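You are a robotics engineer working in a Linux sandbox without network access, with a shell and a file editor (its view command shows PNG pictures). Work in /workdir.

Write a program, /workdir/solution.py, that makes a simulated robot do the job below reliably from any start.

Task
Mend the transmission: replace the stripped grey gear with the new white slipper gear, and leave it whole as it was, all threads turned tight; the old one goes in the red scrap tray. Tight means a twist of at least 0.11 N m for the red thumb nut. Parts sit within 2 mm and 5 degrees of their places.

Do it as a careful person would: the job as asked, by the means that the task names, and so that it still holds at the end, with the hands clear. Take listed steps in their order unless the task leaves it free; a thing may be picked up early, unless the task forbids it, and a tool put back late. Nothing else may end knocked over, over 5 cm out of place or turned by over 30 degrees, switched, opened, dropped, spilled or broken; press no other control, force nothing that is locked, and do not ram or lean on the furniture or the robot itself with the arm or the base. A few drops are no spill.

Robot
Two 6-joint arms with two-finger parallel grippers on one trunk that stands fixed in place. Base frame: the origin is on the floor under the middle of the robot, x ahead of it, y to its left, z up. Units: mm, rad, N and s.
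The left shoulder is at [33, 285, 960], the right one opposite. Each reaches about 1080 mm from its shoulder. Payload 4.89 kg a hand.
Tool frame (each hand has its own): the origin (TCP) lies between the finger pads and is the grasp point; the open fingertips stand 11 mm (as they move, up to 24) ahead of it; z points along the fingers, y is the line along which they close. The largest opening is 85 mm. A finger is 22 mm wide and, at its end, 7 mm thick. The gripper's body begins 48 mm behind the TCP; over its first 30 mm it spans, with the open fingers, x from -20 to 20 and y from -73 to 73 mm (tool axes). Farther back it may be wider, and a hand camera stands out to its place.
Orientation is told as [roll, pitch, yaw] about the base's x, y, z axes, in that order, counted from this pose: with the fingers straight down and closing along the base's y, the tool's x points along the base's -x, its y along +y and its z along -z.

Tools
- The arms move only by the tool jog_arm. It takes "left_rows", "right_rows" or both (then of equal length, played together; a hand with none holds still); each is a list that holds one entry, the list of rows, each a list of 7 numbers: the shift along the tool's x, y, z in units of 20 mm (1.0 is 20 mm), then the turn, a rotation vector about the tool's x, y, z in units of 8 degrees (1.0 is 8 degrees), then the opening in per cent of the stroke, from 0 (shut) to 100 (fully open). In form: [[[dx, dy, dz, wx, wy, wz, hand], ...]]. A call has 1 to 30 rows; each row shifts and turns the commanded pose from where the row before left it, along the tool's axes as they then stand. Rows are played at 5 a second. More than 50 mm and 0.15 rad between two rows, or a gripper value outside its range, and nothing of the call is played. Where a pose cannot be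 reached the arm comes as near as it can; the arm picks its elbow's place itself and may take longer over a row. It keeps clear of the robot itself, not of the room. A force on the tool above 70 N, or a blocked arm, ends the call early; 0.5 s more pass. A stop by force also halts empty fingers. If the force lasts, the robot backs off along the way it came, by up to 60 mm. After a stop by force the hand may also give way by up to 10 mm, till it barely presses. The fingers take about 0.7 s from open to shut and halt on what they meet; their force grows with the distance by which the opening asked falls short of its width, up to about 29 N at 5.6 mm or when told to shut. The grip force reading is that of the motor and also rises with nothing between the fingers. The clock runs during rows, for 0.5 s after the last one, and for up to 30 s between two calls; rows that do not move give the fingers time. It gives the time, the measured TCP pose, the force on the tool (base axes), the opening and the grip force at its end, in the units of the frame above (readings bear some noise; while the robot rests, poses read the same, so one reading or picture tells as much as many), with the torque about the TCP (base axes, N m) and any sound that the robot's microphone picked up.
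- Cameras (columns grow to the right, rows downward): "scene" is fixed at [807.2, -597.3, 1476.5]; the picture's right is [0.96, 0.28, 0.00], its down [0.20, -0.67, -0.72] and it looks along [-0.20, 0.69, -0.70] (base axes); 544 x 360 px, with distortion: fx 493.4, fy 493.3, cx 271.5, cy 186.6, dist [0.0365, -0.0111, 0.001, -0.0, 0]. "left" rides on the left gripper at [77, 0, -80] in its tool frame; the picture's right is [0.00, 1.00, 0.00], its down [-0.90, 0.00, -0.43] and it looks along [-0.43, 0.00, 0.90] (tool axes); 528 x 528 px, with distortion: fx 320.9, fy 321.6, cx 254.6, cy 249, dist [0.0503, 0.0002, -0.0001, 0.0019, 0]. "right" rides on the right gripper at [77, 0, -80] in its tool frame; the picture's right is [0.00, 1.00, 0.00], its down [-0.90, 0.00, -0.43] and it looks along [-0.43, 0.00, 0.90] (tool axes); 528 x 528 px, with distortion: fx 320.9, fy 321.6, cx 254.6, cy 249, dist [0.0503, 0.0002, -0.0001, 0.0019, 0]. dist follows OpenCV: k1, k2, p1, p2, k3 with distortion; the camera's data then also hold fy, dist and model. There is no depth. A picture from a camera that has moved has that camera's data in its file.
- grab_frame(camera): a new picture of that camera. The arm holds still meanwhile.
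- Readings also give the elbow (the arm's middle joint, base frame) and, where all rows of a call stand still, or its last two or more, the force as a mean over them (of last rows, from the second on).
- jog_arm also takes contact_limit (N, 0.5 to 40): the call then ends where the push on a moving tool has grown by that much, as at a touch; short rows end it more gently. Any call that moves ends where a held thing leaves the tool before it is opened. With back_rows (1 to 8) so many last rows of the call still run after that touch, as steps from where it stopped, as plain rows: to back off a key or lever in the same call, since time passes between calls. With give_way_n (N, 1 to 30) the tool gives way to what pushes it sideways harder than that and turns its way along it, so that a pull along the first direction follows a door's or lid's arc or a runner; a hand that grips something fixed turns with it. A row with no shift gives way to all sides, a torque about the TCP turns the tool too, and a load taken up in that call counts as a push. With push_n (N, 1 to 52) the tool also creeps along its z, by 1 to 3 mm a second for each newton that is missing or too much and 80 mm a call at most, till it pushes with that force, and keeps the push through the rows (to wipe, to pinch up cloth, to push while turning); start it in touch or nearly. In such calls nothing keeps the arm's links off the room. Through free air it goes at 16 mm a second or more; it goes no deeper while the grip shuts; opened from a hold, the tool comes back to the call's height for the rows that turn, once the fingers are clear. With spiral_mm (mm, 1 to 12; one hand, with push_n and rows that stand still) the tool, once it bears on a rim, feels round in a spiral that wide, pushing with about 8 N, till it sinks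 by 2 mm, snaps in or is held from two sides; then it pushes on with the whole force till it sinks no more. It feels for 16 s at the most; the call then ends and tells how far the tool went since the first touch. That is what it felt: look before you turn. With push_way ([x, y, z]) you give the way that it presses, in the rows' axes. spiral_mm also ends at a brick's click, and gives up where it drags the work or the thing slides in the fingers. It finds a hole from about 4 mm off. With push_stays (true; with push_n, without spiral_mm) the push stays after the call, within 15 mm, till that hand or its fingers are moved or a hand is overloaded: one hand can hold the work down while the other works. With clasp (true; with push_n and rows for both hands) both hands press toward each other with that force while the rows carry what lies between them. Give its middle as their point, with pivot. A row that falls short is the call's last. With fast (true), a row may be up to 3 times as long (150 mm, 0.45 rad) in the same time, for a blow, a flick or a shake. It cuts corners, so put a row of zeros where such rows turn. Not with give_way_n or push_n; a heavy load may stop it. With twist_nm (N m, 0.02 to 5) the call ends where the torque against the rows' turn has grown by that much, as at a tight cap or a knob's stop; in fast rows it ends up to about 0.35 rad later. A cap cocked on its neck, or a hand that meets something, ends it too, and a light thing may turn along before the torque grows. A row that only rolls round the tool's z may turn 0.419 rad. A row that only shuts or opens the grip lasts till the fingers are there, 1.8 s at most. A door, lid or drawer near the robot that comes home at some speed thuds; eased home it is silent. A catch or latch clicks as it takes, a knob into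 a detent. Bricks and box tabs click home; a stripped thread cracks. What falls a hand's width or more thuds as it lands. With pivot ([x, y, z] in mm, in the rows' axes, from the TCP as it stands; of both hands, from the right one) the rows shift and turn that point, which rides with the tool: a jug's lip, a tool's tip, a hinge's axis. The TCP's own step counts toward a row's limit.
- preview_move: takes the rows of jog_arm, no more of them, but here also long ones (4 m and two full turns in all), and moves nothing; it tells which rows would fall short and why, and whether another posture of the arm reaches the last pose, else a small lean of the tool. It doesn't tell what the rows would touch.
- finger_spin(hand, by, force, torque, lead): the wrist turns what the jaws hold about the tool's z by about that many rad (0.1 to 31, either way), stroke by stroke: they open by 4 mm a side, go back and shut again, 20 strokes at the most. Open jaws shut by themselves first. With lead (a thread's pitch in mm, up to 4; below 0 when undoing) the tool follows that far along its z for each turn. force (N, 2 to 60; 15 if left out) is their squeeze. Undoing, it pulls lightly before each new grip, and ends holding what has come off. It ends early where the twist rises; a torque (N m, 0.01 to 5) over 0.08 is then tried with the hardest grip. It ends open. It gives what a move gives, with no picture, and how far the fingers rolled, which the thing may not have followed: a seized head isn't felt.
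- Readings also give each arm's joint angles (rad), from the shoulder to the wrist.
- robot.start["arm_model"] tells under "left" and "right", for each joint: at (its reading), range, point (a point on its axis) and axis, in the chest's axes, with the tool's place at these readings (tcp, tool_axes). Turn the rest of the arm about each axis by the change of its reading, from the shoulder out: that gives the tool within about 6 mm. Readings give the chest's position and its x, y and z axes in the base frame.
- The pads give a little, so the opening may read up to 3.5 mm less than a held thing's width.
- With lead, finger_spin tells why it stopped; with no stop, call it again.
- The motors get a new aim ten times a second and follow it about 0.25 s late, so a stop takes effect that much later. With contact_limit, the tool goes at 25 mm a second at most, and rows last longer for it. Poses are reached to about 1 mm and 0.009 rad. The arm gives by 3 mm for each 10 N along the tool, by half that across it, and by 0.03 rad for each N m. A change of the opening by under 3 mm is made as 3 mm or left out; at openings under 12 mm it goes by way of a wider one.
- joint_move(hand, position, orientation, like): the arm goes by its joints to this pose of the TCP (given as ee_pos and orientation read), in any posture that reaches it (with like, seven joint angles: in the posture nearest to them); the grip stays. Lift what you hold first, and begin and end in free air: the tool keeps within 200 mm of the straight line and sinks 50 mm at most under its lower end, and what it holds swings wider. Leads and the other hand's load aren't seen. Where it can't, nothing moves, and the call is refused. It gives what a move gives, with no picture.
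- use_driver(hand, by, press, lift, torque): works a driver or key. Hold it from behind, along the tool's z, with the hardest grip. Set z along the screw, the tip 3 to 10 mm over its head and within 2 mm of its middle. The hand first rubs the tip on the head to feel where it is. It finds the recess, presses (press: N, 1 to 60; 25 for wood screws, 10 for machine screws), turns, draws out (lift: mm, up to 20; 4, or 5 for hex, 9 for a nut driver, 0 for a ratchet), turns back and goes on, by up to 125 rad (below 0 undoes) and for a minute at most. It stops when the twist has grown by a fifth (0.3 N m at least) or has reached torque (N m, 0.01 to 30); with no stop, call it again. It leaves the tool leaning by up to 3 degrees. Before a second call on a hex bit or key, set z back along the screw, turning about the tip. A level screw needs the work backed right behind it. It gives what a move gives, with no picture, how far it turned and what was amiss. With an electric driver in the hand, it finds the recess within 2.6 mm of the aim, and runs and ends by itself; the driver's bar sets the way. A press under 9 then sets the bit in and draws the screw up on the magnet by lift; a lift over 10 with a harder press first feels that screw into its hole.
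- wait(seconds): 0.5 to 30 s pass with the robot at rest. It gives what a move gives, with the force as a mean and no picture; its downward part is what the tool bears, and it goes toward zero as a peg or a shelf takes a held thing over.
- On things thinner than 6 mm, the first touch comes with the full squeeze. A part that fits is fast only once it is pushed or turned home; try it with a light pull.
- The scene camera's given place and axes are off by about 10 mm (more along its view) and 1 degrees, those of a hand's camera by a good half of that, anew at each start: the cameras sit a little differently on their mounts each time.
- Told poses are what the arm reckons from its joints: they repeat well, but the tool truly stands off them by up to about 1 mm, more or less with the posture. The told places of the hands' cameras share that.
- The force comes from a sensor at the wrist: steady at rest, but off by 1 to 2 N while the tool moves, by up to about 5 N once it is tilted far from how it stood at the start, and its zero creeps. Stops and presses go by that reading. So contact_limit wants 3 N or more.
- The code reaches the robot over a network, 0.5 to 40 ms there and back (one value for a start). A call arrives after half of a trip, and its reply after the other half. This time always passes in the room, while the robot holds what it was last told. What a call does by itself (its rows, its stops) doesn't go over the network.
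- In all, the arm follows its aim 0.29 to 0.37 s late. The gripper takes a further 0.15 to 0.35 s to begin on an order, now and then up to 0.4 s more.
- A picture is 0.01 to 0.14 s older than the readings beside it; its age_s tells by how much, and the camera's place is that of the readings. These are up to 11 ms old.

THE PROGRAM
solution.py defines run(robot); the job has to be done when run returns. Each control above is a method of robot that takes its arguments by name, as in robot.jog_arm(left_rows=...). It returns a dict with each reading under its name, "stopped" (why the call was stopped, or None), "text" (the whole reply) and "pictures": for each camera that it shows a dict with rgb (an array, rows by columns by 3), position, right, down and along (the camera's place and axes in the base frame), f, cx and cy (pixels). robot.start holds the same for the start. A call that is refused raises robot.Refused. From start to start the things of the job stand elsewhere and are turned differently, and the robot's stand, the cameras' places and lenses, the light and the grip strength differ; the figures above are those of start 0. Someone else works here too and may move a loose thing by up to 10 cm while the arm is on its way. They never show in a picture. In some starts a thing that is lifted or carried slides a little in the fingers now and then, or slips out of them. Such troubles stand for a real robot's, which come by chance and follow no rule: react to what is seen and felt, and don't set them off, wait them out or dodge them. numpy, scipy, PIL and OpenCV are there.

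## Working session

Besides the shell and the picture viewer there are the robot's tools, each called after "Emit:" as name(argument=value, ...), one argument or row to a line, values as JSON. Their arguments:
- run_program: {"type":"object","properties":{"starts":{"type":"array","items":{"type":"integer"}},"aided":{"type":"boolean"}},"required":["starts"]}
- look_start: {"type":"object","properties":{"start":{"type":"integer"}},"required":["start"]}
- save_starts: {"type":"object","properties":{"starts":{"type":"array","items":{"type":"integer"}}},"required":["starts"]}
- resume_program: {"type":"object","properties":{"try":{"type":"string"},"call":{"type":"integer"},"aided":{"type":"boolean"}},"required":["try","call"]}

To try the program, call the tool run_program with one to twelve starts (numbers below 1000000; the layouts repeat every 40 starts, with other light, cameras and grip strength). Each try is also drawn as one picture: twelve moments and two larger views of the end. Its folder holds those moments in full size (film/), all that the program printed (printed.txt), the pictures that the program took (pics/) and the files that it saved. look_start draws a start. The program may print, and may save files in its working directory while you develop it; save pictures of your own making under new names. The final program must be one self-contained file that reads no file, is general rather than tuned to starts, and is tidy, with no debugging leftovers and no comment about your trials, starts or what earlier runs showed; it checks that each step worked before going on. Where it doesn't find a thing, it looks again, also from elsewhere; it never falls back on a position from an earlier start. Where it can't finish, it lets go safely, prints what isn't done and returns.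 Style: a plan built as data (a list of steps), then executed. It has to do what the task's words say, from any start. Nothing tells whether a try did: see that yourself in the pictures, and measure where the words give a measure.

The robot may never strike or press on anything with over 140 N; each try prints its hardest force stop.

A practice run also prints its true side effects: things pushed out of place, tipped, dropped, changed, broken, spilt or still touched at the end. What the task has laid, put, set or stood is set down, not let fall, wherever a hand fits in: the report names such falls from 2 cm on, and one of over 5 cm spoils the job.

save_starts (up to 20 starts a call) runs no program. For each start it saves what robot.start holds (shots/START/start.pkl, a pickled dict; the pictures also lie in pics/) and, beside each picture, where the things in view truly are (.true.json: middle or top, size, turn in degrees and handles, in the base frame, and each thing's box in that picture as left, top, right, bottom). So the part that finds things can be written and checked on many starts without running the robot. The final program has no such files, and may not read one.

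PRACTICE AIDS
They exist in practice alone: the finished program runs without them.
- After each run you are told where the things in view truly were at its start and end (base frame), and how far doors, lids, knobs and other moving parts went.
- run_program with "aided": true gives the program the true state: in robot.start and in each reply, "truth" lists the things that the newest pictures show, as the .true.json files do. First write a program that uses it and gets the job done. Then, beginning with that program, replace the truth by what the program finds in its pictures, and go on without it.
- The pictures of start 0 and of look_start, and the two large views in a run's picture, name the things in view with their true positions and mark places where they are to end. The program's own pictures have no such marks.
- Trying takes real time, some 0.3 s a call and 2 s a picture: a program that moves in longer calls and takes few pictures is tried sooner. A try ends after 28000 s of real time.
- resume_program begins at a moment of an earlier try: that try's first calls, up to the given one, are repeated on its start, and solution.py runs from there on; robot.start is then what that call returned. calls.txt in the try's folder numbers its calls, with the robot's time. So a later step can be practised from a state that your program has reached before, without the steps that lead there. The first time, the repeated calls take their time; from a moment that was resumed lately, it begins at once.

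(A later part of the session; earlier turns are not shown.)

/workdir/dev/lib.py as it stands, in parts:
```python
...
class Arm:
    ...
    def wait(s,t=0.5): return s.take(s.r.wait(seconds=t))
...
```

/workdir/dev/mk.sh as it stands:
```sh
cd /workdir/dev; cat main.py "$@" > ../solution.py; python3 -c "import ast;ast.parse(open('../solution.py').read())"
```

View /workdir/runs/032_start1004/film.png

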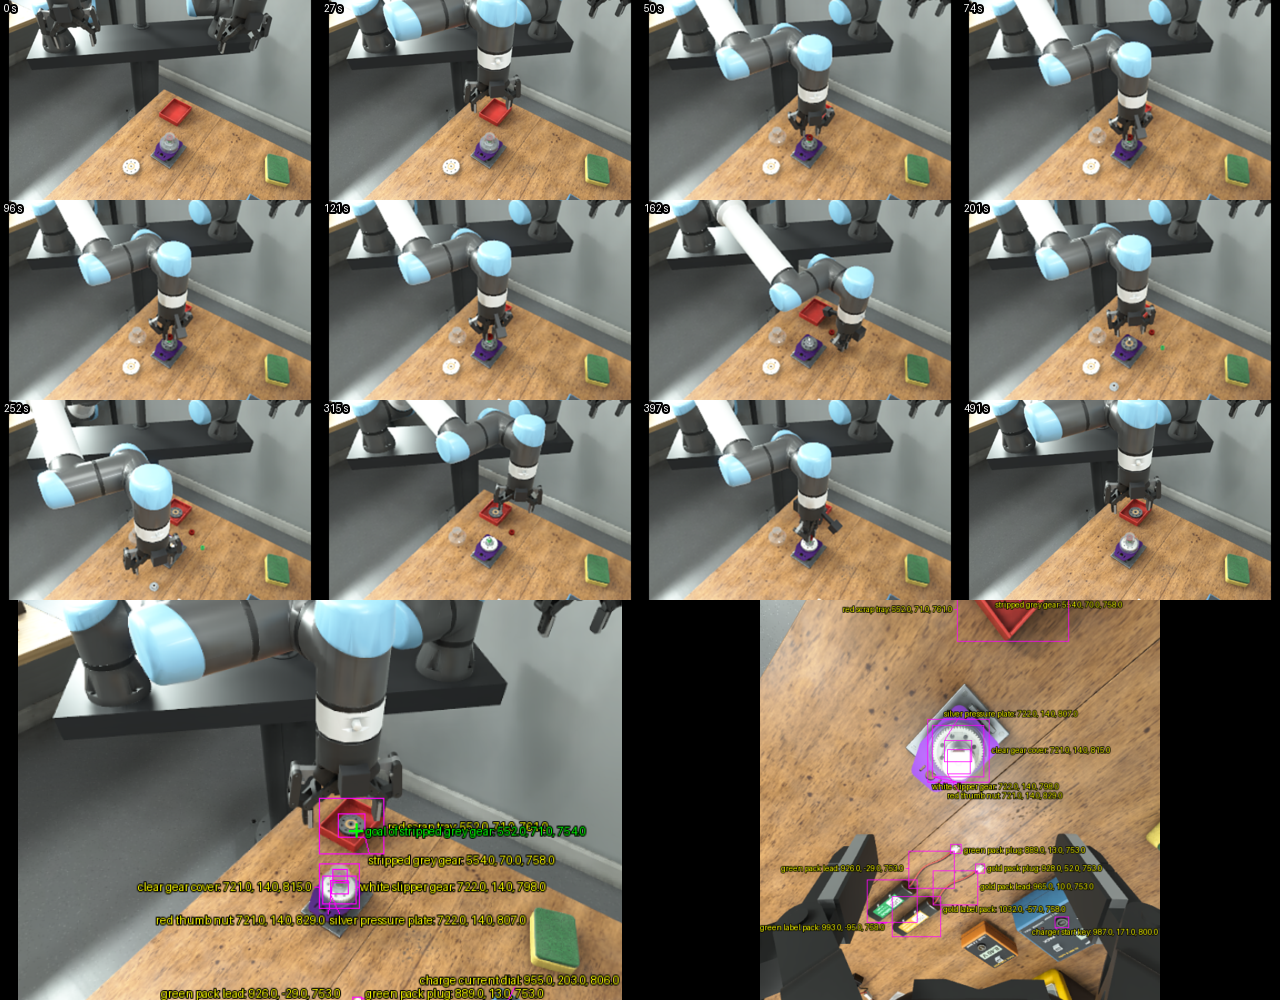

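View /workdir/runs/032_start1011/film.png

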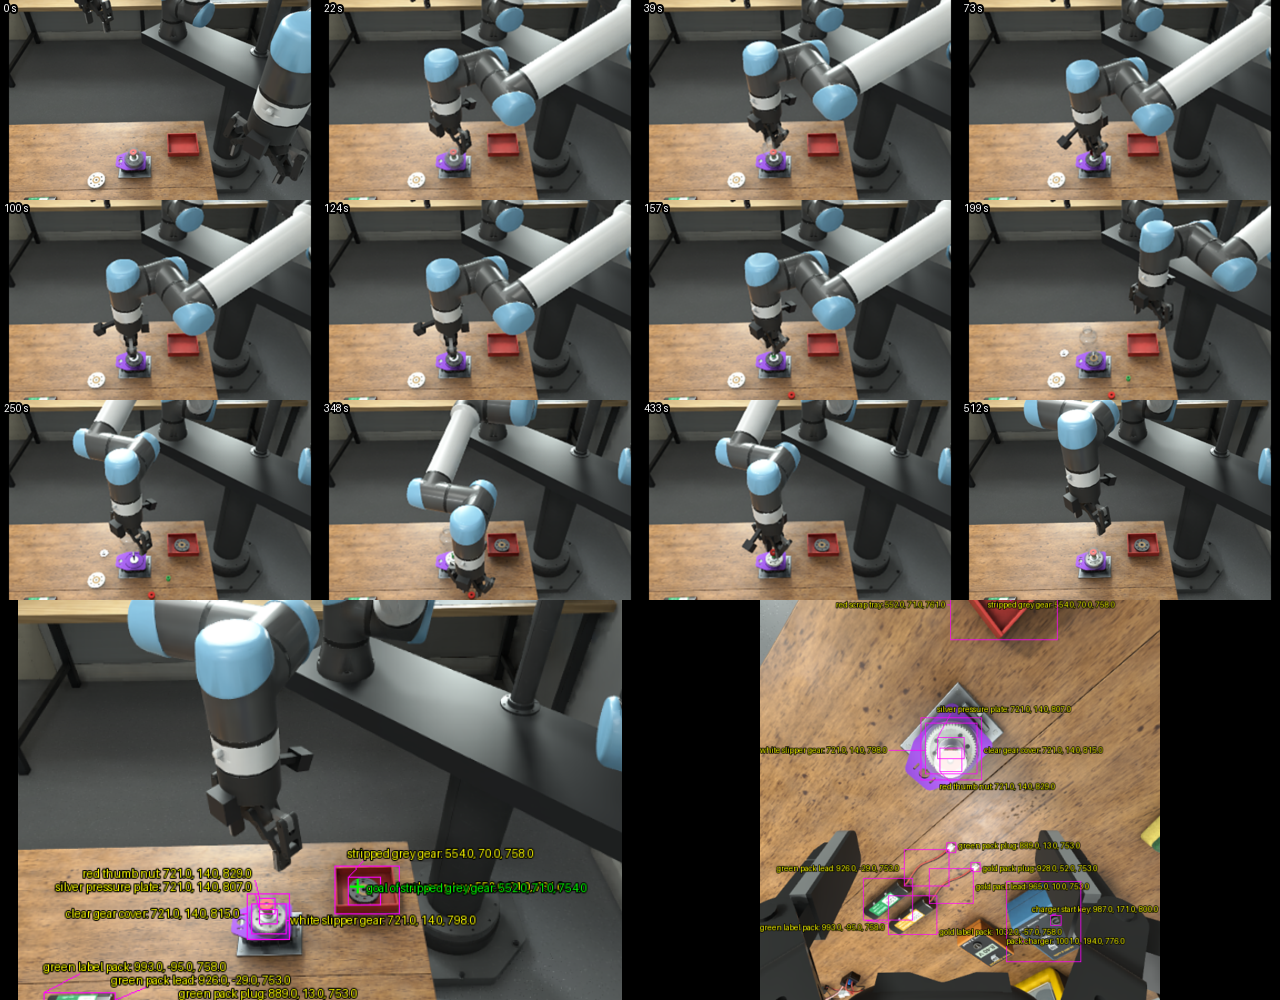

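```bash
cd /workdir && ls runs/032_start1011 && tail -n 95 runs/032_start1011/calls.txt | cut -c1-170; cat runs/032_start1004/printed.txt
```

```text
calls.txt
film
film.png
pics
printed.txt
solution.py
209 341.6 s jog_arm
210 343.5 s jog_arm
211 343.5 s grab_frame
212 345.3 s jog_arm
213 347.9 s jog_arm
214 348.0 s grab_frame
215 348.9 s jog_arm
216 350.0 s jog_arm
217 351.1 s jog_arm
218 352.2 s jog_arm
219 353.9 s jog_arm
220 355.1 s jog_arm
221 358.0 s jog_arm
222 359.5 s jog_arm
223 360.4 s jog_arm
224 362.9 s jog_arm
225 362.9 s grab_frame
226 364.0 s jog_arm
227 365.1 s jog_arm
228 367.2 s jog_arm
229 373.1 s jog_arm
230 374.4 s jog_arm
231 377.9 s jog_arm
232 378.9 s wait
233 380.4 s jog_arm
234 384.1 s jog_arm
235 388.8 s jog_arm
236 389.8 s wait
237 391.1 s jog_arm
238 394.8 s jog_arm
239 399.4 s jog_arm
240 400.5 s wait
241 401.8 s jog_arm
242 405.9 s jog_arm
243 410.5 s jog_arm
244 411.6 s wait
245 413.1 s jog_arm
246 416.8 s jog_arm
247 421.2 s jog_arm
248 422.3 s wait
249 423.8 s jog_arm
250 428.2 s jog_arm
251 432.9 s jog_arm
252 434.0 s wait
253 435.4 s jog_arm
254 439.5 s jog_arm
255 444.2 s jog_arm
256 445.3 s wait
257 446.5 s jog_arm
258 447.7 s jog_arm
259 449.0 s wait
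260 451.3 s jog_arm
261 452.3 s wait
262 453.6 s jog_arm
263 454.5 s jog_arm
264 455.4 s jog_arm
265 456.3 s jog_arm
266 457.2 s jog_arm
267 458.1 s jog_arm
268 458.9 s jog_arm
269 459.8 s jog_arm
270 460.7 s jog_arm
271 461.6 s jog_arm
272 462.5 s jog_arm
273 463.4 s jog_arm
274 464.2 s jog_arm
275 466.1 s jog_arm
276 468.2 s jog_arm
277 470.3 s jog_arm
278 470.3 s grab_frame
279 471.5 s jog_arm
280 473.2 s jog_arm
281 473.2 s grab_frame
282 474.8 s jog_arm
283 477.1 s jog_arm
284 477.1 s grab_frame
285 478.1 s jog_arm
286 479.2 s jog_arm
287 480.3 s jog_arm
288 481.4 s jog_arm
289 483.4 s jog_arm
290 485.4 s jog_arm
291 488.2 s jog_arm
292 490.4 s jog_arm
293 492.4 s jog_arm
294 492.5 s grab_frame
295 497.2 s jog_arm
296 499.3 s jog_arm
297 502.2 s jog_arm
298 506.9 s jog_arm
299 508.0 s jog_arm
300 510.1 s jog_arm
301 510.1 s grab_frame
302 511.3 s jog_arm
303 512.4 s jog_arm
Setback: the pressure plate slipped out
The thumb nut bears 0.23 N m.
The transmission is mended.
```

```bash
cd /workdir && cp solution.py dev/final_candidate.py && cat > solution.py <<'EOF'
import numpy as np
def run(robot):
    def nut():
        r = robot.grab_frame(camera="right")
        return [t for t in r["truth"] if "nut" in str(t.get("name", t))]
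    def jog(w, hand):
        return robot.jog_arm(right_rows=[[[0, 0, 0, 0, 0, w, hand]]])
    print("gap", robot.start["right_finger_gap"], "twist", robot.start["right_wrist_torque"])
    robot.jog_arm(right_rows=[[[0]*6+[37]]*4])
    free = robot.wait(seconds=1.0)["right_wrist_torque"][2]
    print("free", free, nut())
    jog(0, 0)
    for i in range(14):
        t = jog(0.25, 0)["right_wrist_torque"][2] - free
        print("tighten", i, round(t, 3))
        if t > 0.14:
            break
    robot.jog_arm(right_rows=[[[0]*6+[37]]*4])
    print("after 0.14:", nut())
    free = robot.wait(seconds=1.0)["right_wrist_torque"][2]
    jog(0, 0)
    for i in range(16):
        print("undo", i, round(jog(-0.3, 0)["right_wrist_torque"][2] - free, 3))
    print(nut())
EOF
```

```text
(no output)
```

Emit:
resume_program(
  try="032_start1011",
  call=274,
  aided=true,
)

```text
start 1011: the program ran to its end; ended at 489 s after 26 calls; force stops 0; side effects: slipper nut is still touched; picture: runs/033_start1011/film.png
truly, at the start (base frame, mm): white slipper gear middle [838.0, -37.0, 754.0], turned 36.0 degrees; silver pressure plate middle [721.0, 14.0, 807.0], turned -45.0 degrees; green slipper spring middle [721.0, 14.0, 818.0], turned -45.0 degrees; red thumb nut middle [721.0, 14.0, 829.0], turned -45.0 degrees; clear gear cover middle [721.0, 14.0, 815.0], turned -45.0 degrees; stripped grey gear middle [721.0, 14.0, 798.0], turned -45.0 degrees; red scrap tray top [552.0, 71.0, 754.0], turned -45.0 degrees; sponge middle [841.0, 332.0, 765.0]; charge current dial middle [955.0, 203.0, 806.0], turned to 0.0 degrees (shut -60.0, open 60.0); red scrap tray middle [552.0, 71.0, 761.0], turned -45.0 degrees; charger start key middle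 [987.0, 171.0, 800.0], slid to -0.0 (shut 0.0, open 2.0)
truly, at the end (base frame, mm): white slipper gear middle [721.0, 14.0, 798.0], turned 13.0 degrees; silver pressure plate middle [721.0, 14.0, 807.0], turned -44.0 degrees; green slipper spring middle [721.0, 14.0, 818.0], turned -45.0 degrees; red thumb nut middle [721.0, 14.0, 829.0], turned 135.0 degrees; clear gear cover middle [658.0, -92.0, 775.0], turned -45.0 degrees; stripped grey gear middle [554.0, 70.0, 758.0], turned 0.0 degrees; red scrap tray top [552.0, 71.0, 754.0], turned -45.0 degrees; green pack plug middle [889.0, 13.0, 753.0], turned 49.0 degrees; red scrap tray middle [552.0, 71.0, 761.0], turned -45.0 degrees; green pack lead middle [926.0, -29.0, 753.0]; gold pack plug middle [928.0, 52.0, 753.0], turned 49.0 degrees; gold pack lead middle [965.0, 10.0, 753.0]; charge current dial middle [955.0, 203.0, 806.0], turned to 0.0 degrees (shut -60.0, open 60.0); green label pack middle [993.0, -95.0, 758.0], turned -45.0 degrees; charger start key middle [987.0, 171.0, 800.0], slid to -0.0 (shut 0.0, open 2.0); gold label pack middle [1032.0, -57.0, 758.0], turned -45.0 degrees
truly, parts that move: charge current dial turns from -60 (shut) to 60 (open) degrees: 0 at the start, 0 to 0 on the way, 0 at the end; charger start key slides from 0 (shut) to 2 (open) mm: -0 at the start, -0 to -0 on the way, -0 at the end
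gap 20.3 twist [-0.17, -0.05, 0.29]
free 0.0 [{'name': 'red thumb nut', 'centre': [721.0, 14.0, 829.0], 'size': [21.0, 21.0, 11.0], 'yaw': 104.0, 'tilt': 0, 'foot_top_z': [824.0, 835.0]}]
tighten 0 0.26
after 0.14: [{'name': 'red thumb nut', 'centre': [721.0, 14.0, 829.0], 'size': [21.0, 21.0, 11.0], 'yaw': 103.0, 'tilt': 0, 'foot_top_z': [824.0, 835.0]}]
undo 0 -0.14
undo 1 -0.12
undo 2 -0.2
undo 3 -0.18
undo 4 -0.18
undo 5 -0.17
undo 6 -0.18
undo 7 -0.13
undo 8 -0.1
undo 9 -0.11
undo 10 -0.08
undo 11 -0.04
undo 12 -0.08
undo 13 -0.04
undo 14 -0.05
undo 15 -0.04
[{'name': 'red thumb nut', 'centre': [721.0, 14.0, 829.0], 'size': [21.0, 21.0, 11.0], 'yaw': 135.0, 'tilt': 0, 'foot_top_z': [824.0, 835.0]}]
```

```bash
cd /workdir && sh dev/mk.sh && cmp solution.py runs/032_start1011/solution.py && echo restored
```

```text
restored
```

Emit:
run_program(
  starts=[1012,1013,1014,1015,1016,1017,1018,1019,1020,1021,1022,1023],
)

```text
start 1012: the program ran to its end; ended at 507 s after 322 calls; force stops 0; side effects: none; picture: runs/034_start1012/film.png
truly, at the start (base frame, mm): white slipper gear middle [750.0, -124.0, 754.0], turned 147.0 degrees; silver pressure plate middle [686.0, -21.0, 807.0], turned -45.0 degrees; green slipper spring middle [686.0, -21.0, 818.0], turned -45.0 degrees; red thumb nut middle [686.0, -21.0, 829.0], turned -45.0 degrees; clear gear cover middle [686.0, -21.0, 815.0], turned -45.0 degrees; stripped grey gear middle [686.0, -21.0, 798.0], turned -45.0 degrees; red scrap tray top [516.0, 36.0, 754.0], turned -45.0 degrees; sponge middle [806.0, 297.0, 765.0]; red scrap tray middle [516.0, 36.0, 761.0], turned -45.0 degrees; charge current dial middle [920.0, 168.0, 806.0], turned to 0.0 degrees (shut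 -60.0, open 60.0)
truly, at the end (base frame, mm): white slipper gear middle [686.0, -21.0, 798.0], turned 20.0 degrees; silver pressure plate middle [686.0, -21.0, 807.0], turned -48.0 degrees; green slipper spring middle [686.0, -21.0, 818.0], turned 29.0 degrees; red thumb nut middle [686.0, -21.0, 829.0], turned 31.0 degrees; clear gear cover middle [686.0, -21.0, 815.0], turned -45.0 degrees; stripped grey gear middle [519.0, 34.0, 758.0], turned 0.0 degrees; red scrap tray top [516.0, 36.0, 754.0], turned -45.0 degrees; green pack plug middle [854.0, -22.0, 753.0], turned 49.0 degrees; red scrap tray middle [516.0, 36.0, 761.0], turned -45.0 degrees; green pack lead middle [891.0, -64.0, 753.0]; gold pack plug middle [892.0, 17.0, 753.0], turned 49.0 degrees; gold pack lead middle [930.0, -25.0, 753.0]; charge current dial middle [920.0, 168.0, 806.0], turned to 0.0 degrees (shut -60.0, open 60.0); charger start key middle [952.0, 136.0, 800.0], slid to -0.0 (shut 0.0, open 2.0); green label pack middle [958.0, -130.0, 758.0], turned -45.0 degrees; gold label pack middle [997.0, -92.0, 758.0], turned -45.0 degrees
truly, parts that move: charge current dial turns from -60 (shut) to 60 (open) degrees: 0 at the start, 0 to 0 on the way, 0 at the end; charger start key slides from 0 (shut) to 2 (open) mm: -0 at the start, -0 to -0 on the way, -0 at the end
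The thumb nut bears 0.22 N m.
The transmission is mended.

start 1013: the program ran to its end; ended at 470 s after 285 calls; force stops 0; side effects: none; picture: runs/034_start1013/film.png
truly, at the start (base frame, mm): white slipper gear middle [856.0, 48.0, 754.0], turned 132.0 degrees; silver pressure plate middle [721.0, 85.0, 807.0], turned -45.0 degrees; green slipper spring middle [721.0, 85.0, 818.0], turned -45.0 degrees; red thumb nut middle [721.0, 85.0, 829.0], turned -45.0 degrees; clear gear cover middle [721.0, 85.0, 815.0], turned -45.0 degrees; stripped grey gear middle [721.0, 85.0, 798.0], turned -45.0 degrees; red scrap tray top [552.0, 141.0, 754.0], turned -45.0 degrees; sponge middle [841.0, 403.0, 765.0]; red scrap tray middle [552.0, 141.0, 761.0], turned -45.0 degrees; charge current dial middle [955.0, 274.0, 806.0], turned to 0.0 degrees (shut -60.0, open 60.0); charger start key middle [987.0, 242.0, 800.0], slid to -0.0 (shut 0.0, open 2.0)
truly, at the end (base frame, mm): white slipper gear middle [721.0, 85.0, 798.0], turned -148.0 degrees; silver pressure plate middle [721.0, 85.0, 807.0], turned -47.0 degrees; green slipper spring middle [721.0, 85.0, 818.0], turned -48.0 degrees; red thumb nut middle [721.0, 85.0, 829.0], turned 49.0 degrees; clear gear cover middle [721.0, 85.0, 815.0], turned -45.0 degrees; stripped grey gear middle [555.0, 141.0, 758.0], turned 0.0 degrees; red scrap tray top [551.0, 141.0, 754.0], turned -45.0 degrees; green pack plug middle [889.0, 83.0, 753.0], turned 49.0 degrees; red scrap tray middle [551.0, 141.0, 761.0], turned -45.0 degrees; green pack lead middle [926.0, 42.0, 753.0]; gold pack plug middle [928.0, 122.0, 753.0], turned 49.0 degrees; gold pack lead middle [965.0, 81.0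, 753.0]; charge current dial middle [955.0, 274.0, 806.0], turned to 0.0 degrees (shut -60.0, open 60.0); charger start key middle [987.0, 242.0, 800.0], slid to -0.0 (shut 0.0, open 2.0); green label pack middle [993.0, -25.0, 758.0], turned -45.0 degrees; gold label pack middle [1032.0, 14.0, 758.0], turned -45.0 degrees
truly, parts that move: charge current dial turns from -60 (shut) to 60 (open) degrees: 0 at the start, 0 to 0 on the way, 0 at the end; charger start key slides from 0 (shut) to 2 (open) mm: -0 at the start, -0 to -0 on the way, -0 at the end
The thumb nut bears 0.22 N m.
The transmission is mended.

start 1014: the program ran to its end; ended at 507 s after 306 calls; force stops 0; side effects: none; picture: runs/034_start1014/film.png
truly, at the start (base frame, mm): white slipper gear middle [843.0, -72.0, 754.0], turned 137.0 degrees; silver pressure plate middle [792.0, 85.0, 807.0], turned -45.0 degrees; green slipper spring middle [792.0, 85.0, 818.0], turned -45.0 degrees; red thumb nut middle [792.0, 85.0, 829.0], turned -45.0 degrees; clear gear cover middle [792.0, 85.0, 815.0], turned -45.0 degrees; stripped grey gear middle [792.0, 85.0, 798.0], turned -45.0 degrees; red scrap tray top [709.0, 21.0, 754.0], turned 118.0 degrees; sponge middle [912.0, 403.0, 765.0]; red scrap tray middle [709.0, 21.0, 761.0], turned 118.0 degrees; charge current dial middle [1026.0, 274.0, 806.0], turned to 0.0 degrees (shut -60.0, open 60.0)
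truly, at the end (base frame, mm): white slipper gear middle [792.0, 85.0, 798.0], turned -166.0 degrees; silver pressure plate middle [792.0, 85.0, 807.0], turned -47.0 degrees; green slipper spring middle [791.0, 85.0, 818.0], turned -49.0 degrees; red thumb nut middle [792.0, 85.0, 829.0], turned 48.0 degrees; clear gear cover middle [792.0, 85.0, 815.0], turned -45.0 degrees; stripped grey gear middle [711.0, 21.0, 758.0], turned -17.0 degrees; red scrap tray top [709.0, 21.0, 754.0], turned 118.0 degrees; red scrap tray middle [709.0, 21.0, 761.0], turned 118.0 degrees; green pack plug middle [960.0, 83.0, 753.0], turned 49.0 degrees; green pack lead middle [997.0, 42.0, 753.0]; gold pack plug middle [998.0, 122.0, 753.0], turned 49.0 degrees; gold pack lead middle [1036.0, 81.0, 753.0]; green label pack middle [1064.0, -25.0, 758.0], turned -45.0 degrees; gold label pack middle [1103.0, 14.0, 758.0], turned -45.0 degrees; pack charger middle [1071.0, 265.0, 776.0], turned -45.0 degrees
truly, parts that move: charge current dial turns from -60 (shut) to 60 (open) degrees: 0 at the start, 0 to 0 on the way, 0 at the end; charger start key slides from 0 (shut) to 2 (open) mm: -0 at the start, -0 to -0 on the way, -0 at the end
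The thumb nut bears 0.22 N m.
The transmission is mended.

start 1015: the program ran to its end; ended at 501 s after 297 calls; force stops 0; side effects: none; picture: runs/034_start1015/film.png
truly, at the start (base frame, mm): white slipper gear middle [832.0, -111.0, 754.0], turned 9.0 degrees; silver pressure plate middle [721.0, 85.0, 807.0], turned -45.0 degrees; green slipper spring middle [721.0, 85.0, 818.0], turned -45.0 degrees; red thumb nut middle [721.0, 85.0, 829.0], turned -45.0 degrees; clear gear cover middle [721.0, 85.0, 815.0], turned -45.0 degrees; stripped grey gear middle [721.0, 85.0, 798.0], turned -45.0 degrees; red scrap tray top [654.0, -40.0, 754.0], turned 113.0 degrees; sponge middle [841.0, 403.0, 765.0]; red scrap tray middle [654.0, -40.0, 761.0], turned 113.0 degrees; charge current dial middle [955.0, 274.0, 806.0], turned to 0.0 degrees (shut -60.0, open 60.0)
truly, at the end (base frame, mm): white slipper gear middle [721.0, 85.0, 798.0], turned 43.0 degrees; silver pressure plate middle [721.0, 85.0, 807.0], turned -45.0 degrees; green slipper spring middle [721.0, 85.0, 818.0], turned -47.0 degrees; red thumb nut middle [721.0, 85.0, 829.0], turned 56.0 degrees; clear gear cover middle [721.0, 85.0, 815.0], turned -45.0 degrees; stripped grey gear middle [655.0, -41.0, 758.0], turned -23.0 degrees; red scrap tray top [654.0, -40.0, 754.0], turned 113.0 degrees; red scrap tray middle [654.0, -40.0, 761.0], turned 113.0 degrees; green pack plug middle [889.0, 83.0, 753.0], turned 49.0 degrees; green pack lead middle [926.0, 42.0, 753.0]; gold pack plug middle [928.0, 122.0, 753.0], turned 49.0 degrees; gold pack lead middle [965.0, 81.0, 753.0]; charge current dial middle [955.0, 274.0, 806.0], turned to 0.0 degrees (shut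 -60.0, open 60.0); charger start key middle [987.0, 242.0, 800.0], slid to -0.0 (shut 0.0, open 2.0); green label pack middle [993.0, -25.0, 758.0], turned -45.0 degrees; gold label pack middle [1032.0, 14.0, 758.0], turned -45.0 degrees
truly, parts that move: charge current dial turns from -60 (shut) to 60 (open) degrees: 0 at the start, 0 to 0 on the way, 0 at the end; charger start key slides from 0 (shut) to 2 (open) mm: -0 at the start, -0 to -0 on the way, -0 at the end; load test key slides from 0 (shut) to 2 (open) mm: -0 at the start, -0 to -0 on the way, -0 at the end
The thumb nut bears 0.23 N m.
The transmission is mended.

start 1016: the program ran to its end; ended at 495 s after 314 calls; force stops 0; side effects: none; picture: runs/034_start1016/film.png
truly, at the start (base frame, mm): white slipper gear middle [753.0, -104.0, 754.0], turned -122.0 degrees; silver pressure plate middle [721.0, 14.0, 807.0], turned -45.0 degrees; green slipper spring middle [721.0, 14.0, 818.0], turned -45.0 degrees; red thumb nut middle [721.0, 14.0, 829.0], turned -45.0 degrees; clear gear cover middle [721.0, 14.0, 815.0], turned -45.0 degrees; stripped grey gear middle [721.0, 14.0, 798.0], turned -45.0 degrees; red scrap tray top [552.0, 71.0, 754.0], turned -45.0 degrees; red scrap tray middle [552.0, 71.0, 761.0], turned -45.0 degrees
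truly, at the end (base frame, mm): white slipper gear middle [721.0, 14.0, 798.0], turned -81.0 degrees; silver pressure plate middle [721.0, 14.0, 807.0], turned -48.0 degrees; green slipper spring middle [721.0, 14.0, 818.0], turned -51.0 degrees; red thumb nut middle [721.0, 14.0, 829.0], turned 51.0 degrees; clear gear cover middle [721.0, 14.0, 815.0], turned -45.0 degrees; stripped grey gear middle [553.0, 71.0, 758.0], turned 0.0 degrees; red scrap tray top [552.0, 71.0, 754.0], turned -45.0 degrees; green pack plug middle [889.0, 13.0, 753.0], turned 49.0 degrees; red scrap tray middle [552.0, 71.0, 761.0], turned -45.0 degrees; green pack lead middle [926.0, -28.0, 753.0]; gold pack plug middle [928.0, 52.0, 753.0], turned 49.0 degrees; gold pack lead middle [965.0, 10.0, 753.0]; charge current dial middle [955.0, 203.0, 806.0], turned to 0.0 degrees (shut -60.0, open 60.0); green label pack middle [994.0, -95.0, 758.0], turned -45.0 degrees; gold label pack middle [1032.0, -56.0, 758.0], turned -45.0 degrees; pack charger middle [1000.0, 195.0, 776.0], turned -45.0 degrees
truly, parts that move: charge current dial turns from -60 (shut) to 60 (open) degrees: 0 at the start, 0 to 0 on the way, 0 at the end; charger start key slides from 0 (shut) to 2 (open) mm: -0 at the start, -0 to -0 on the way, -0 at the end; load test key slides from 0 (shut) to 2 (open) mm: -0 at the start, -0 to -0 on the way, -0 at the end
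The thumb nut bears 0.21 N m.
The transmission is mended.

start 1017: the program ran to its end; ended at 522 s after 302 calls; force stops 0; side effects: none; picture: runs/034_start1017/film.png
truly, at the start (base frame, mm): white slipper gear middle [797.0, -97.0, 754.0], turned -128.0 degrees; silver pressure plate middle [792.0, 85.0, 807.0], turned -45.0 degrees; green slipper spring middle [792.0, 85.0, 818.0], turned -45.0 degrees; red thumb nut middle [792.0, 85.0, 829.0], turned -45.0 degrees; clear gear cover middle [792.0, 85.0, 815.0], turned -45.0 degrees; stripped grey gear middle [792.0, 85.0, 798.0], turned -45.0 degrees; red scrap tray top [622.0, 141.0, 754.0], turned -45.0 degrees; red scrap tray middle [622.0, 141.0, 761.0], turned -45.0 degrees
truly, at the end (base frame, mm): white slipper gear middle [792.0, 85.0, 798.0], turned -48.0 degrees; silver pressure plate middle [792.0, 85.0, 807.0], turned -46.0 degrees; green slipper spring middle [791.0, 85.0, 818.0], turned -47.0 degrees; red thumb nut middle [792.0, 85.0, 829.0], turned 46.0 degrees; clear gear cover middle [792.0, 85.0, 815.0], turned -45.0 degrees; stripped grey gear middle [624.0, 141.0, 758.0], turned 1.0 degrees; red scrap tray top [622.0, 141.0, 754.0], turned -45.0 degrees; green pack plug middle [960.0, 83.0, 753.0], turned 49.0 degrees; red scrap tray middle [622.0, 141.0, 761.0], turned -45.0 degrees; green pack lead middle [997.0, 42.0, 753.0]; gold pack plug middle [998.0, 122.0, 753.0], turned 49.0 degrees; gold pack lead middle [1036.0, 81.0, 753.0]; charge current dial middle [1026.0, 274.0, 806.0], turned to 0.0 degrees (shut -60.0, open 60.0); charger start key middle [1058.0, 242.0, 800.0], slid to -0.0 (shut 0.0, open 2.0); green label pack middle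 [1064.0, -25.0, 758.0], turned -45.0 degrees; gold label pack middle [1103.0, 14.0, 758.0], turned -45.0 degrees
truly, parts that move: charge current dial turns from -60 (shut) to 60 (open) degrees: 0 at the start, 0 to 0 on the way, 0 at the end; charger start key slides from 0 (shut) to 2 (open) mm: -0 at the start, -0 to -0 on the way, -0 at the end
The thumb nut bears 0.25 N m.
The transmission is mended.

start 1018: the program ran to its end; ended at 503 s after 293 calls; force stops 0; side effects: none; picture: runs/034_start1018/film.png
truly, at the start (base frame, mm): white slipper gear middle [821.0, -174.0, 754.0], turned -177.0 degrees; silver pressure plate middle [686.0, 49.0, 807.0], turned -45.0 degrees; green slipper spring middle [686.0, 49.0, 818.0], turned -45.0 degrees; red thumb nut middle [686.0, 49.0, 829.0], turned -45.0 degrees; clear gear cover middle [686.0, 49.0, 815.0], turned -45.0 degrees; stripped grey gear middle [686.0, 49.0, 798.0], turned -45.0 degrees; red scrap tray top [653.0, -100.0, 754.0], turned 80.0 degrees; sponge middle [806.0, 368.0, 765.0]; red scrap tray middle [653.0, -100.0, 761.0], turned 80.0 degrees
truly, at the end (base frame, mm): white slipper gear middle [686.0, 50.0, 798.0], turned -132.0 degrees; silver pressure plate middle [686.0, 50.0, 807.0], turned -32.0 degrees; green slipper spring middle [685.0, 49.0, 818.0], turned -63.0 degrees; red thumb nut middle [686.0, 49.0, 829.0], turned 115.0 degrees; clear gear cover middle [686.0, 49.0, 815.0], turned -45.0 degrees; stripped grey gear middle [654.0, -100.0, 758.0], turned -55.0 degrees; red scrap tray top [653.0, -100.0, 754.0], turned 80.0 degrees; red scrap tray middle [653.0, -100.0, 761.0], turned 80.0 degrees; green pack plug middle [854.0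, 48.0, 753.0], turned 49.0 degrees; green pack lead middle [891.0, 7.0, 753.0]; gold pack plug middle [892.0, 87.0, 753.0], turned 49.0 degrees; gold pack lead middle [930.0, 45.0, 753.0]; charger start key middle [952.0, 206.0, 800.0], slid to -0.0 (shut 0.0, open 2.0); green label pack middle [958.0, -60.0, 758.0], turned -45.0 degrees; gold label pack middle [997.0, -21.0, 758.0], turned -45.0 degrees; pack charger middle [965.0, 230.0, 776.0], turned -45.0 degrees
truly, parts that move: charge current dial turns from -60 (shut) to 60 (open) degrees: 0 at the start, 0 to 0 on the way, 0 at the end; charger start key slides from 0 (shut) to 2 (open) mm: -0 at the start, -0 to -0 on the way, -0 at the end; load test key slides from 0 (shut) to 2 (open) mm: -0 at the start, -0 to -0 on the way, -0 at the end
The thumb nut bears 0.22 N m.
The transmission is mended.

start 1019: the program ran to its end; ended at 513 s after 306 calls; force stops 0; side effects: none; picture: runs/034_start1019/film.png
truly, at the start (base frame, mm): white slipper gear middle [858.0, -14.0, 754.0], turned -55.0 degrees; silver pressure plate middle [757.0, 50.0, 807.0], turned -45.0 degrees; green slipper spring middle [757.0, 50.0, 818.0], turned -45.0 degrees; red thumb nut middle [757.0, 50.0, 829.0], turned -45.0 degrees; clear gear cover middle [757.0, 50.0, 815.0], turned -45.0 degrees; stripped grey gear middle [757.0, 50.0, 798.0], turned -45.0 degrees; red scrap tray top [668.0, -14.0, 754.0], turned 58.0 degrees; red scrap tray middle [668.0, -14.0, 761.0], turned 58.0 degrees
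truly, at the end (base frame, mm): white slipper gear middle [756.0, 50.0, 798.0], turned -67.0 degrees; silver pressure plate middle [756.0, 50.0, 807.0], turned -47.0 degrees; green slipper spring middle [756.0, 50.0, 818.0], turned -48.0 degrees; red thumb nut middle [757.0, 50.0, 829.0], turned 54.0 degrees; clear gear cover middle [757.0, 50.0, 815.0], turned -45.0 degrees; stripped grey gear middle [669.0, -14.0, 758.0], turned -77.0 degrees; red scrap tray top [668.0, -14.0, 754.0], turned 58.0 degrees; red scrap tray middle [668.0, -14.0, 761.0], turned 58.0 degrees; green pack plug middle [924.0, 48.0, 753.0], turned 49.0 degrees; green pack lead middle [961.0, 7.0, 753.0]; gold pack plug middle [963.0, 87.0, 753.0], turned 49.0 degrees; gold pack lead middle [1000.0, 46.0, 753.0]; charge current dial middle [991.0, 239.0, 806.0], turned to 0.0 degrees (shut -60.0, open 60.0); green label pack middle [1029.0, -60.0, 758.0], turned -45.0 degrees; gold label pack middle [1068.0, -21.0, 758.0], turned -45.0 degrees; pack charger middle [1036.0, 230.0, 776.0], turned -45.0 degrees
truly, parts that move: charge current dial turns from -60 (shut) to 60 (open) degrees: 0 at the start, 0 to 0 on the way, 0 at the end; charger start key slides from 0 (shut) to 2 (open) mm: -0 at the start, -0 to -0 on the way, -0 at the end; load test key slides from 0 (shut) to 2 (open) mm: -0 at the start, -0 to -0 on the way, -0 at the end
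The thumb nut bears 0.25 N m.
The transmission is mended.

start 1020: the program ran to its end; ended at 559 s after 342 calls; force stops 0; side effects: none; picture: runs/034_start1020/film.png
truly, at the start (base frame, mm): white slipper gear middle [827.0, -194.0, 754.0], turned 72.0 degrees; silver pressure plate middle [820.0, 0.0, 807.0], turned -90.0 degrees; red thumb nut middle [820.0, 0.0, 829.0], turned -90.0 degrees; clear gear cover middle [820.0, 0.0, 815.0], turned -90.0 degrees; stripped grey gear middle [820.0, 0.0, 798.0], turned -90.0 degrees; red scrap tray top [740.0, 160.0, 754.0], turned -90.0 degrees; red scrap tray middle [740.0, 160.0, 761.0], turned -90.0 degrees
truly, at the end (base frame, mm): white slipper gear middle [820.0, 0.0, 798.0], turned 129.0 degrees; silver pressure plate middle [820.0, 0.0, 807.0], turned -91.0 degrees; green slipper spring middle [820.0, 0.0, 818.0], turned -93.0 degrees; red thumb nut middle [820.0, 0.0, 829.0], turned 19.0 degrees; clear gear cover middle [820.0, 0.0, 815.0], turned -90.0 degrees; stripped grey gear middle [744.0, 162.0, 758.0], turned -90.0 degrees; red scrap tray top [740.0, 160.0, 754.0], turned -90.0 degrees; green pack plug middle [937.0, -120.0, 753.0], turned 4.0 degrees; red scrap tray middle [740.0, 160.0, 761.0], turned -90.0 degrees; green pack lead middle [934.0, -175.0, 753.0]; gold pack plug middle [992.0, -120.0, 753.0], turned 4.0 degrees; gold pack lead middle [989.0, -175.0, 753.0]; charge current dial middle [1119.0, -32.0, 806.0], turned to 0.0 degrees (shut -60.0, open 60.0); charger start key middle [1119.0, -77.0, 800.0], slid to -0.0 (shut 0.0, open 2.0); green label pack middle [935.0, -270.0, 758.0], turned -90.0 degrees; gold label pack middle [990.0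, -270.0, 758.0], turned -90.0 degrees
truly, parts that move: charge current dial turns from -60 (shut) to 60 (open) degrees: 0 at the start, 0 to 0 on the way, 0 at the end; load test key slides from 0 (shut) to 2 (open) mm: -0 at the start, -0 to -0 on the way, -0 at the end; charger start key slides from 0 (shut) to 2 (open) mm: -0 at the start, -0 to -0 on the way, -0 at the end
Setback: the thumb nut sits askew in the fingers
The thumb nut bears 0.23 N m.
The transmission is mended.

start 1021: the program ran to its end; ended at 476 s after 286 calls; force stops 0; side effects: none; picture: runs/034_start1021/film.png
truly, at the start (base frame, mm): white slipper gear middle [709.0, -140.0, 754.0], turned 44.0 degrees; silver pressure plate middle [651.0, 14.0, 807.0], turned -45.0 degrees; green slipper spring middle [651.0, 14.0, 818.0], turned -45.0 degrees; red thumb nut middle [651.0, 14.0, 829.0], turned -45.0 degrees; clear gear cover middle [651.0, 14.0, 815.0], turned -45.0 degrees; stripped grey gear middle [651.0, 14.0, 798.0], turned -45.0 degrees; red scrap tray top [481.0, 71.0, 754.0], turned -45.0 degrees; sponge middle [771.0, 332.0, 765.0]; charge current dial middle [885.0, 203.0, 806.0], turned to 0.0 degrees (shut -60.0, open 60.0); charger start key middle [916.0, 171.0, 800.0], slid to -0.0 (shut 0.0, open 2.0); red scrap tray middle [481.0, 71.0, 761.0], turned -45.0 degrees; pack charger middle [930.0, 194.0, 776.0], turned -45.0 degrees; gold pack plug middle [857.0, 52.0, 753.0], turned 49.0 degrees
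truly, at the end (base frame, mm): white slipper gear middle [651.0, 14.0, 798.0], turned 89.0 degrees; silver pressure plate middle [650.0, 14.0, 807.0], turned -46.0 degrees; red thumb nut middle [651.0, 14.0, 829.0], turned 51.0 degrees; clear gear cover middle [651.0, 14.0, 815.0], turned -45.0 degrees; stripped grey gear middle [484.0, 71.0, 758.0], turned 0.0 degrees; red scrap tray top [481.0, 71.0, 754.0], turned -45.0 degrees; green pack plug middle [818.0, 13.0, 753.0], turned 49.0 degrees; red scrap tray middle [481.0, 71.0, 761.0], turned -45.0 degrees; green pack lead middle [855.0, -29.0, 753.0]; gold pack plug middle [857.0, 52.0, 753.0], turned 49.0 degrees; gold pack lead middle [894.0, 10.0, 753.0]; charge current dial middle [885.0, 203.0, 806.0], turned to 0.0 degrees (shut -60.0, open 60.0); charger start key middle [916.0, 171.0, 800.0], slid to -0.0 (shut 0.0, open 2.0); green label pack middle [923.0, -95.0, 758.0], turned -45.0 degrees; gold label pack middle [962.0, -57.0, 758.0], turned -45.0 degrees; pack charger middle [930.0, 194.0, 776.0], turned -45.0 degrees
truly, parts that move: charge current dial turns from -60 (shut) to 60 (open) degrees: 0 at the start, 0 to 0 on the way, 0 at the end; charger start key slides from 0 (shut) to 2 (open) mm: -0 at the start, -0 to -0 on the way, -0 at the end; load test key slides from 0 (shut) to 2 (open) mm: -0 at the start, -0 to -0 on the way, -0 at the end
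The thumb nut bears 0.23 N m.
The transmission is mended.

start 1022: the program ran to its end; ended at 526 s after 316 calls; force stops 0; side effects: none; picture: runs/034_start1022/film.png
truly, at the start (base frame, mm): white slipper gear middle [822.0, -144.0, 754.0], turned -126.0 degrees; silver pressure plate middle [721.0, 14.0, 807.0], turned -45.0 degrees; green slipper spring middle [721.0, 14.0, 818.0], turned -45.0 degrees; red thumb nut middle [721.0, 14.0, 829.0], turned -45.0 degrees; clear gear cover middle [721.0, 14.0, 815.0], turned -45.0 degrees; stripped grey gear middle [721.0, 14.0, 798.0], turned -45.0 degrees; red scrap tray top [552.0, 71.0, 754.0], turned -45.0 degrees; red scrap tray middle [552.0, 71.0, 761.0], turned -45.0 degrees; sponge middle [841.0, 332.0, 765.0]; charge current dial middle [955.0, 203.0, 806.0], turned to 0.0 degrees (shut -60.0, open 60.0); green pack plug middle [889.0, 13.0, 753.0], turned 49.0 degrees
truly, at the end (base frame, mm): white slipper gear middle [721.0, 14.0, 798.0], turned -81.0 degrees; silver pressure plate middle [721.0, 14.0, 807.0], turned -46.0 degrees; green slipper spring middle [721.0, 14.0, 818.0], turned -48.0 degrees; red thumb nut middle [721.0, 14.0, 829.0], turned 73.0 degrees; clear gear cover middle [721.0, 14.0, 815.0], turned -45.0 degrees; stripped grey gear middle [552.0, 71.0, 758.0], turned 0.0 degrees; red scrap tray top [552.0, 71.0, 754.0], turned -45.0 degrees; green pack plug middle [889.0, 13.0, 753.0], turned 49.0 degrees; red scrap tray middle [552.0, 71.0, 761.0], turned -45.0 degrees; green pack lead middle [926.0, -29.0, 753.0]; gold pack plug middle [928.0, 52.0, 753.0], turned 49.0 degrees; gold pack lead middle [965.0, 10.0, 753.0]; green label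 pack middle [993.0, -95.0, 758.0], turned -45.0 degrees; gold label pack middle [1032.0, -57.0, 758.0], turned -45.0 degrees; pack charger middle [1001.0, 194.0, 776.0], turned -45.0 degrees; pack checker middle [1100.0, 74.0, 765.0], turned -45.0 degrees
truly, parts that move: charge current dial turns from -60 (shut) to 60 (open) degrees: 0 at the start, 0 to 0 on the way, 0 at the end; charger start key slides from 0 (shut) to 2 (open) mm: -0 at the start, -0 to -0 on the way, -0 at the end
Setback: the cover slipped out
The thumb nut bears 0.23 N m.
The transmission is mended.

start 1023: the program ran to its end; ended at 487 s after 308 calls; force stops 0; side effects: none; picture: runs/034_start1023/film.png
truly, at the start (base frame, mm): white slipper gear middle [728.0, -59.0, 754.0], turned 44.0 degrees; silver pressure plate middle [686.0, 49.0, 807.0], turned -45.0 degrees; green slipper spring middle [686.0, 49.0, 818.0], turned -45.0 degrees; red thumb nut middle [686.0, 49.0, 829.0], turned -45.0 degrees; clear gear cover middle [686.0, 49.0, 815.0], turned -45.0 degrees; stripped grey gear middle [686.0, 49.0, 798.0], turned -45.0 degrees; red scrap tray top [516.0, 106.0, 754.0], turned -45.0 degrees; sponge middle [806.0, 368.0, 765.0]; red scrap tray middle [516.0, 106.0, 761.0], turned -45.0 degrees; charge current dial middle [920.0, 238.0, 806.0], turned to 0.0 degrees (shut -60.0, open 60.0)
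truly, at the end (base frame, mm): white slipper gear middle [686.0, 50.0, 798.0], turned 66.0 degrees; silver pressure plate middle [686.0, 49.0, 807.0], turned -67.0 degrees; green slipper spring middle [686.0, 49.0, 818.0], turned -50.0 degrees; red thumb nut middle [686.0, 49.0, 829.0], turned 37.0 degrees; clear gear cover middle [686.0, 49.0, 815.0], turned -45.0 degrees; stripped grey gear middle [518.0, 106.0, 758.0], turned 0.0 degrees; red scrap tray top [516.0, 106.0, 754.0], turned -45.0 degrees; green pack plug middle [854.0, 48.0, 753.0], turned 49.0 degrees; red scrap tray middle [516.0, 106.0, 761.0], turned -45.0 degrees; green pack lead middle [891.0, 7.0, 753.0]; gold pack plug middle [892.0, 87.0, 753.0], turned 49.0 degrees; gold pack lead middle [930.0, 45.0, 753.0]; green label pack middle [958.0, -60.0, 758.0], turned -45.0 degrees; gold label pack middle [997.0, -21.0, 758.0], turned -45.0 degrees; pack charger middle [965.0, 230.0, 776.0], turned -45.0 degrees
truly, parts that move: charge current dial turns from -60 (shut) to 60 (open) degrees: 0 at the start, 0 to 0 on the way, 0 at the end; charger start key slides from 0 (shut) to 2 (open) mm: -0 at the start, -0 to -0 on the way, -0 at the end
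The thumb nut bears 0.22 N m.
The transmission is mended.
```

```bash
cd /workdir && ls runs/034_start1021/pics | grep png | tail -n 14; ls runs/034_start1021/film; python3 - <<'EOF'
import glob, cv2, numpy as np
files = sorted(f for f in glob.glob('runs/034_start1021/pics/*.png'))[-10:]
tiles = []
for f in files:
    im = cv2.imread(f)
    im = cv2.resize(im[170:400, 140:370], (310, 310), interpolation=cv2.INTER_CUBIC)
    cv2.putText(im, f.split('/')[-1], (4, 16), 0, 0.5, (0, 255, 255), 1)
    tiles.append(im)
cv2.imwrite('dev/check1021.png', np.vstack([np.hstack(tiles[:5]), np.hstack(tiles[5:])]))
EOF
```

```text
199_right.png
205_right.png
208_right.png
212_right.png
220_right.png
227_right.png
230_right.png
233_right.png
245_right.png
303_right.png
306_right.png
309_right.png
320_right.png
330_right.png
00_0s.png
01_22s.png
02_38s.png
03_72s.png
04_94s.png
05_117s.png
06_147s.png
07_186s.png
08_230s.png
09_319s.png
10_399s.png
11_476s.png
```

View /workdir/dev/check1021.png

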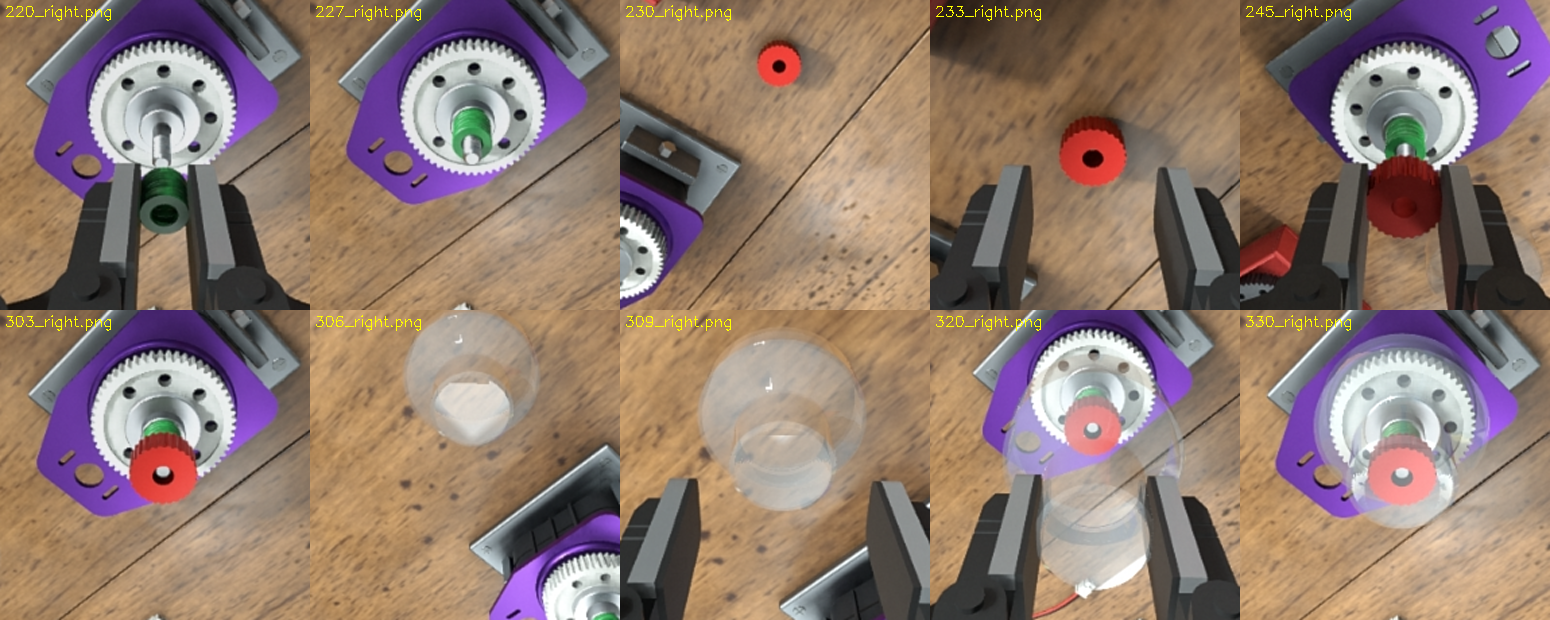

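View /workdir/runs/034_start1022/film.png

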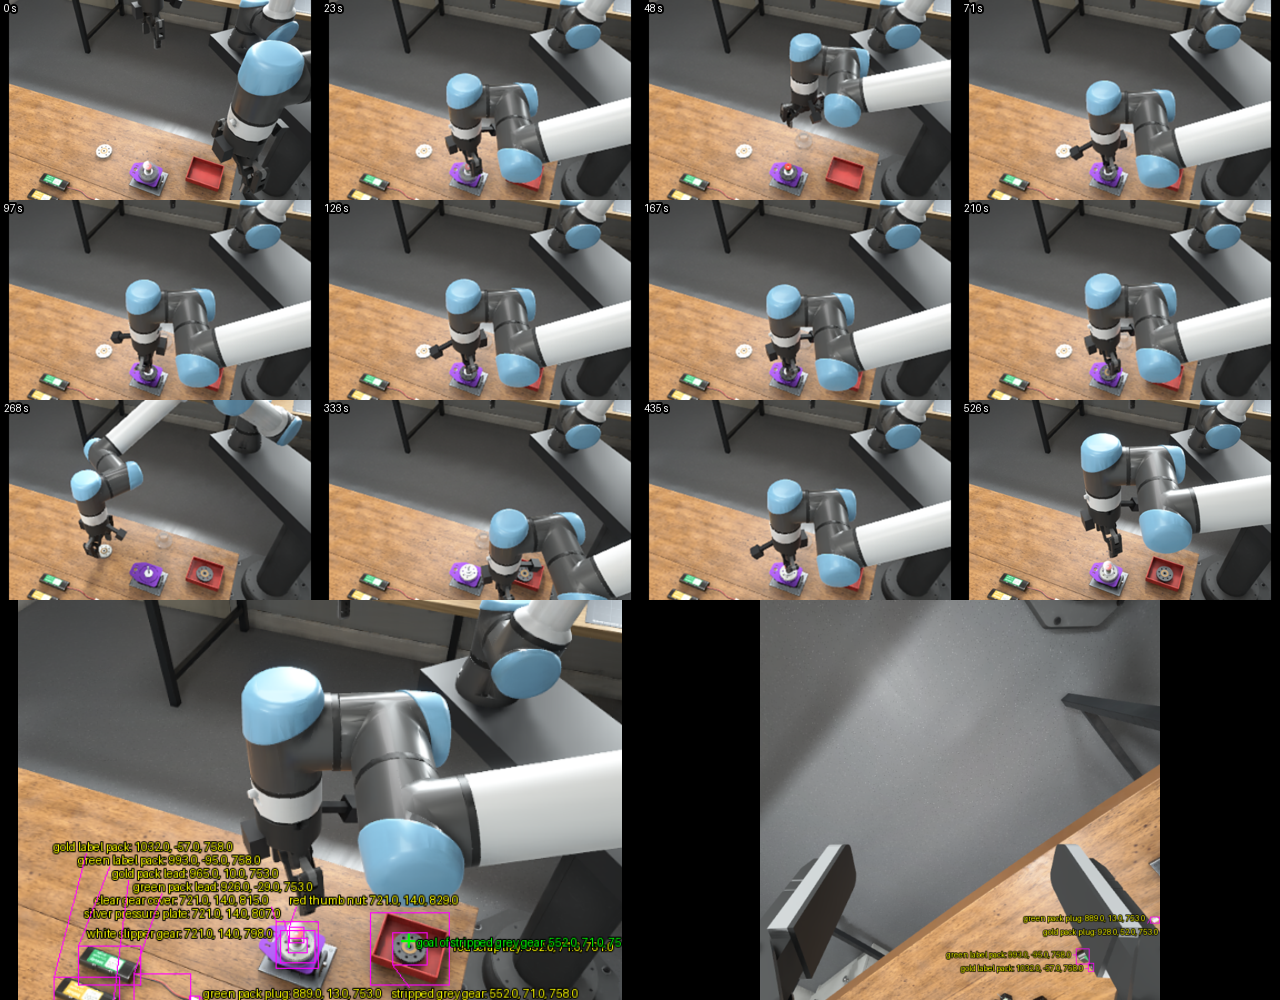

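```bash
cd /workdir && cmp solution.py dev/main.py && cmp solution.py runs/034_start1023/solution.py && echo "final file is the tried one" && grep -h -E "Setback|Not done" runs/032_*/printed.txt runs/034_*/printed.txt | sort | uniq -c && grep -h bears runs/032_*/printed.txt runs/034_*/printed.txt | sort | uniq -c
```

```text
final file is the tried one
      1 Setback: the cover slipped out
      1 Setback: the pressure plate slipped out
      2 Setback: the thumb nut sits askew in the fingers
      3 The thumb nut bears 0.21 N m.
      7 The thumb nut bears 0.22 N m.
      5 The thumb nut bears 0.23 N m.
      6 The thumb nut bears 0.24 N m.
      2 The thumb nut bears 0.25 N m.
      1 The thumb nut bears 0.26 N m.
```

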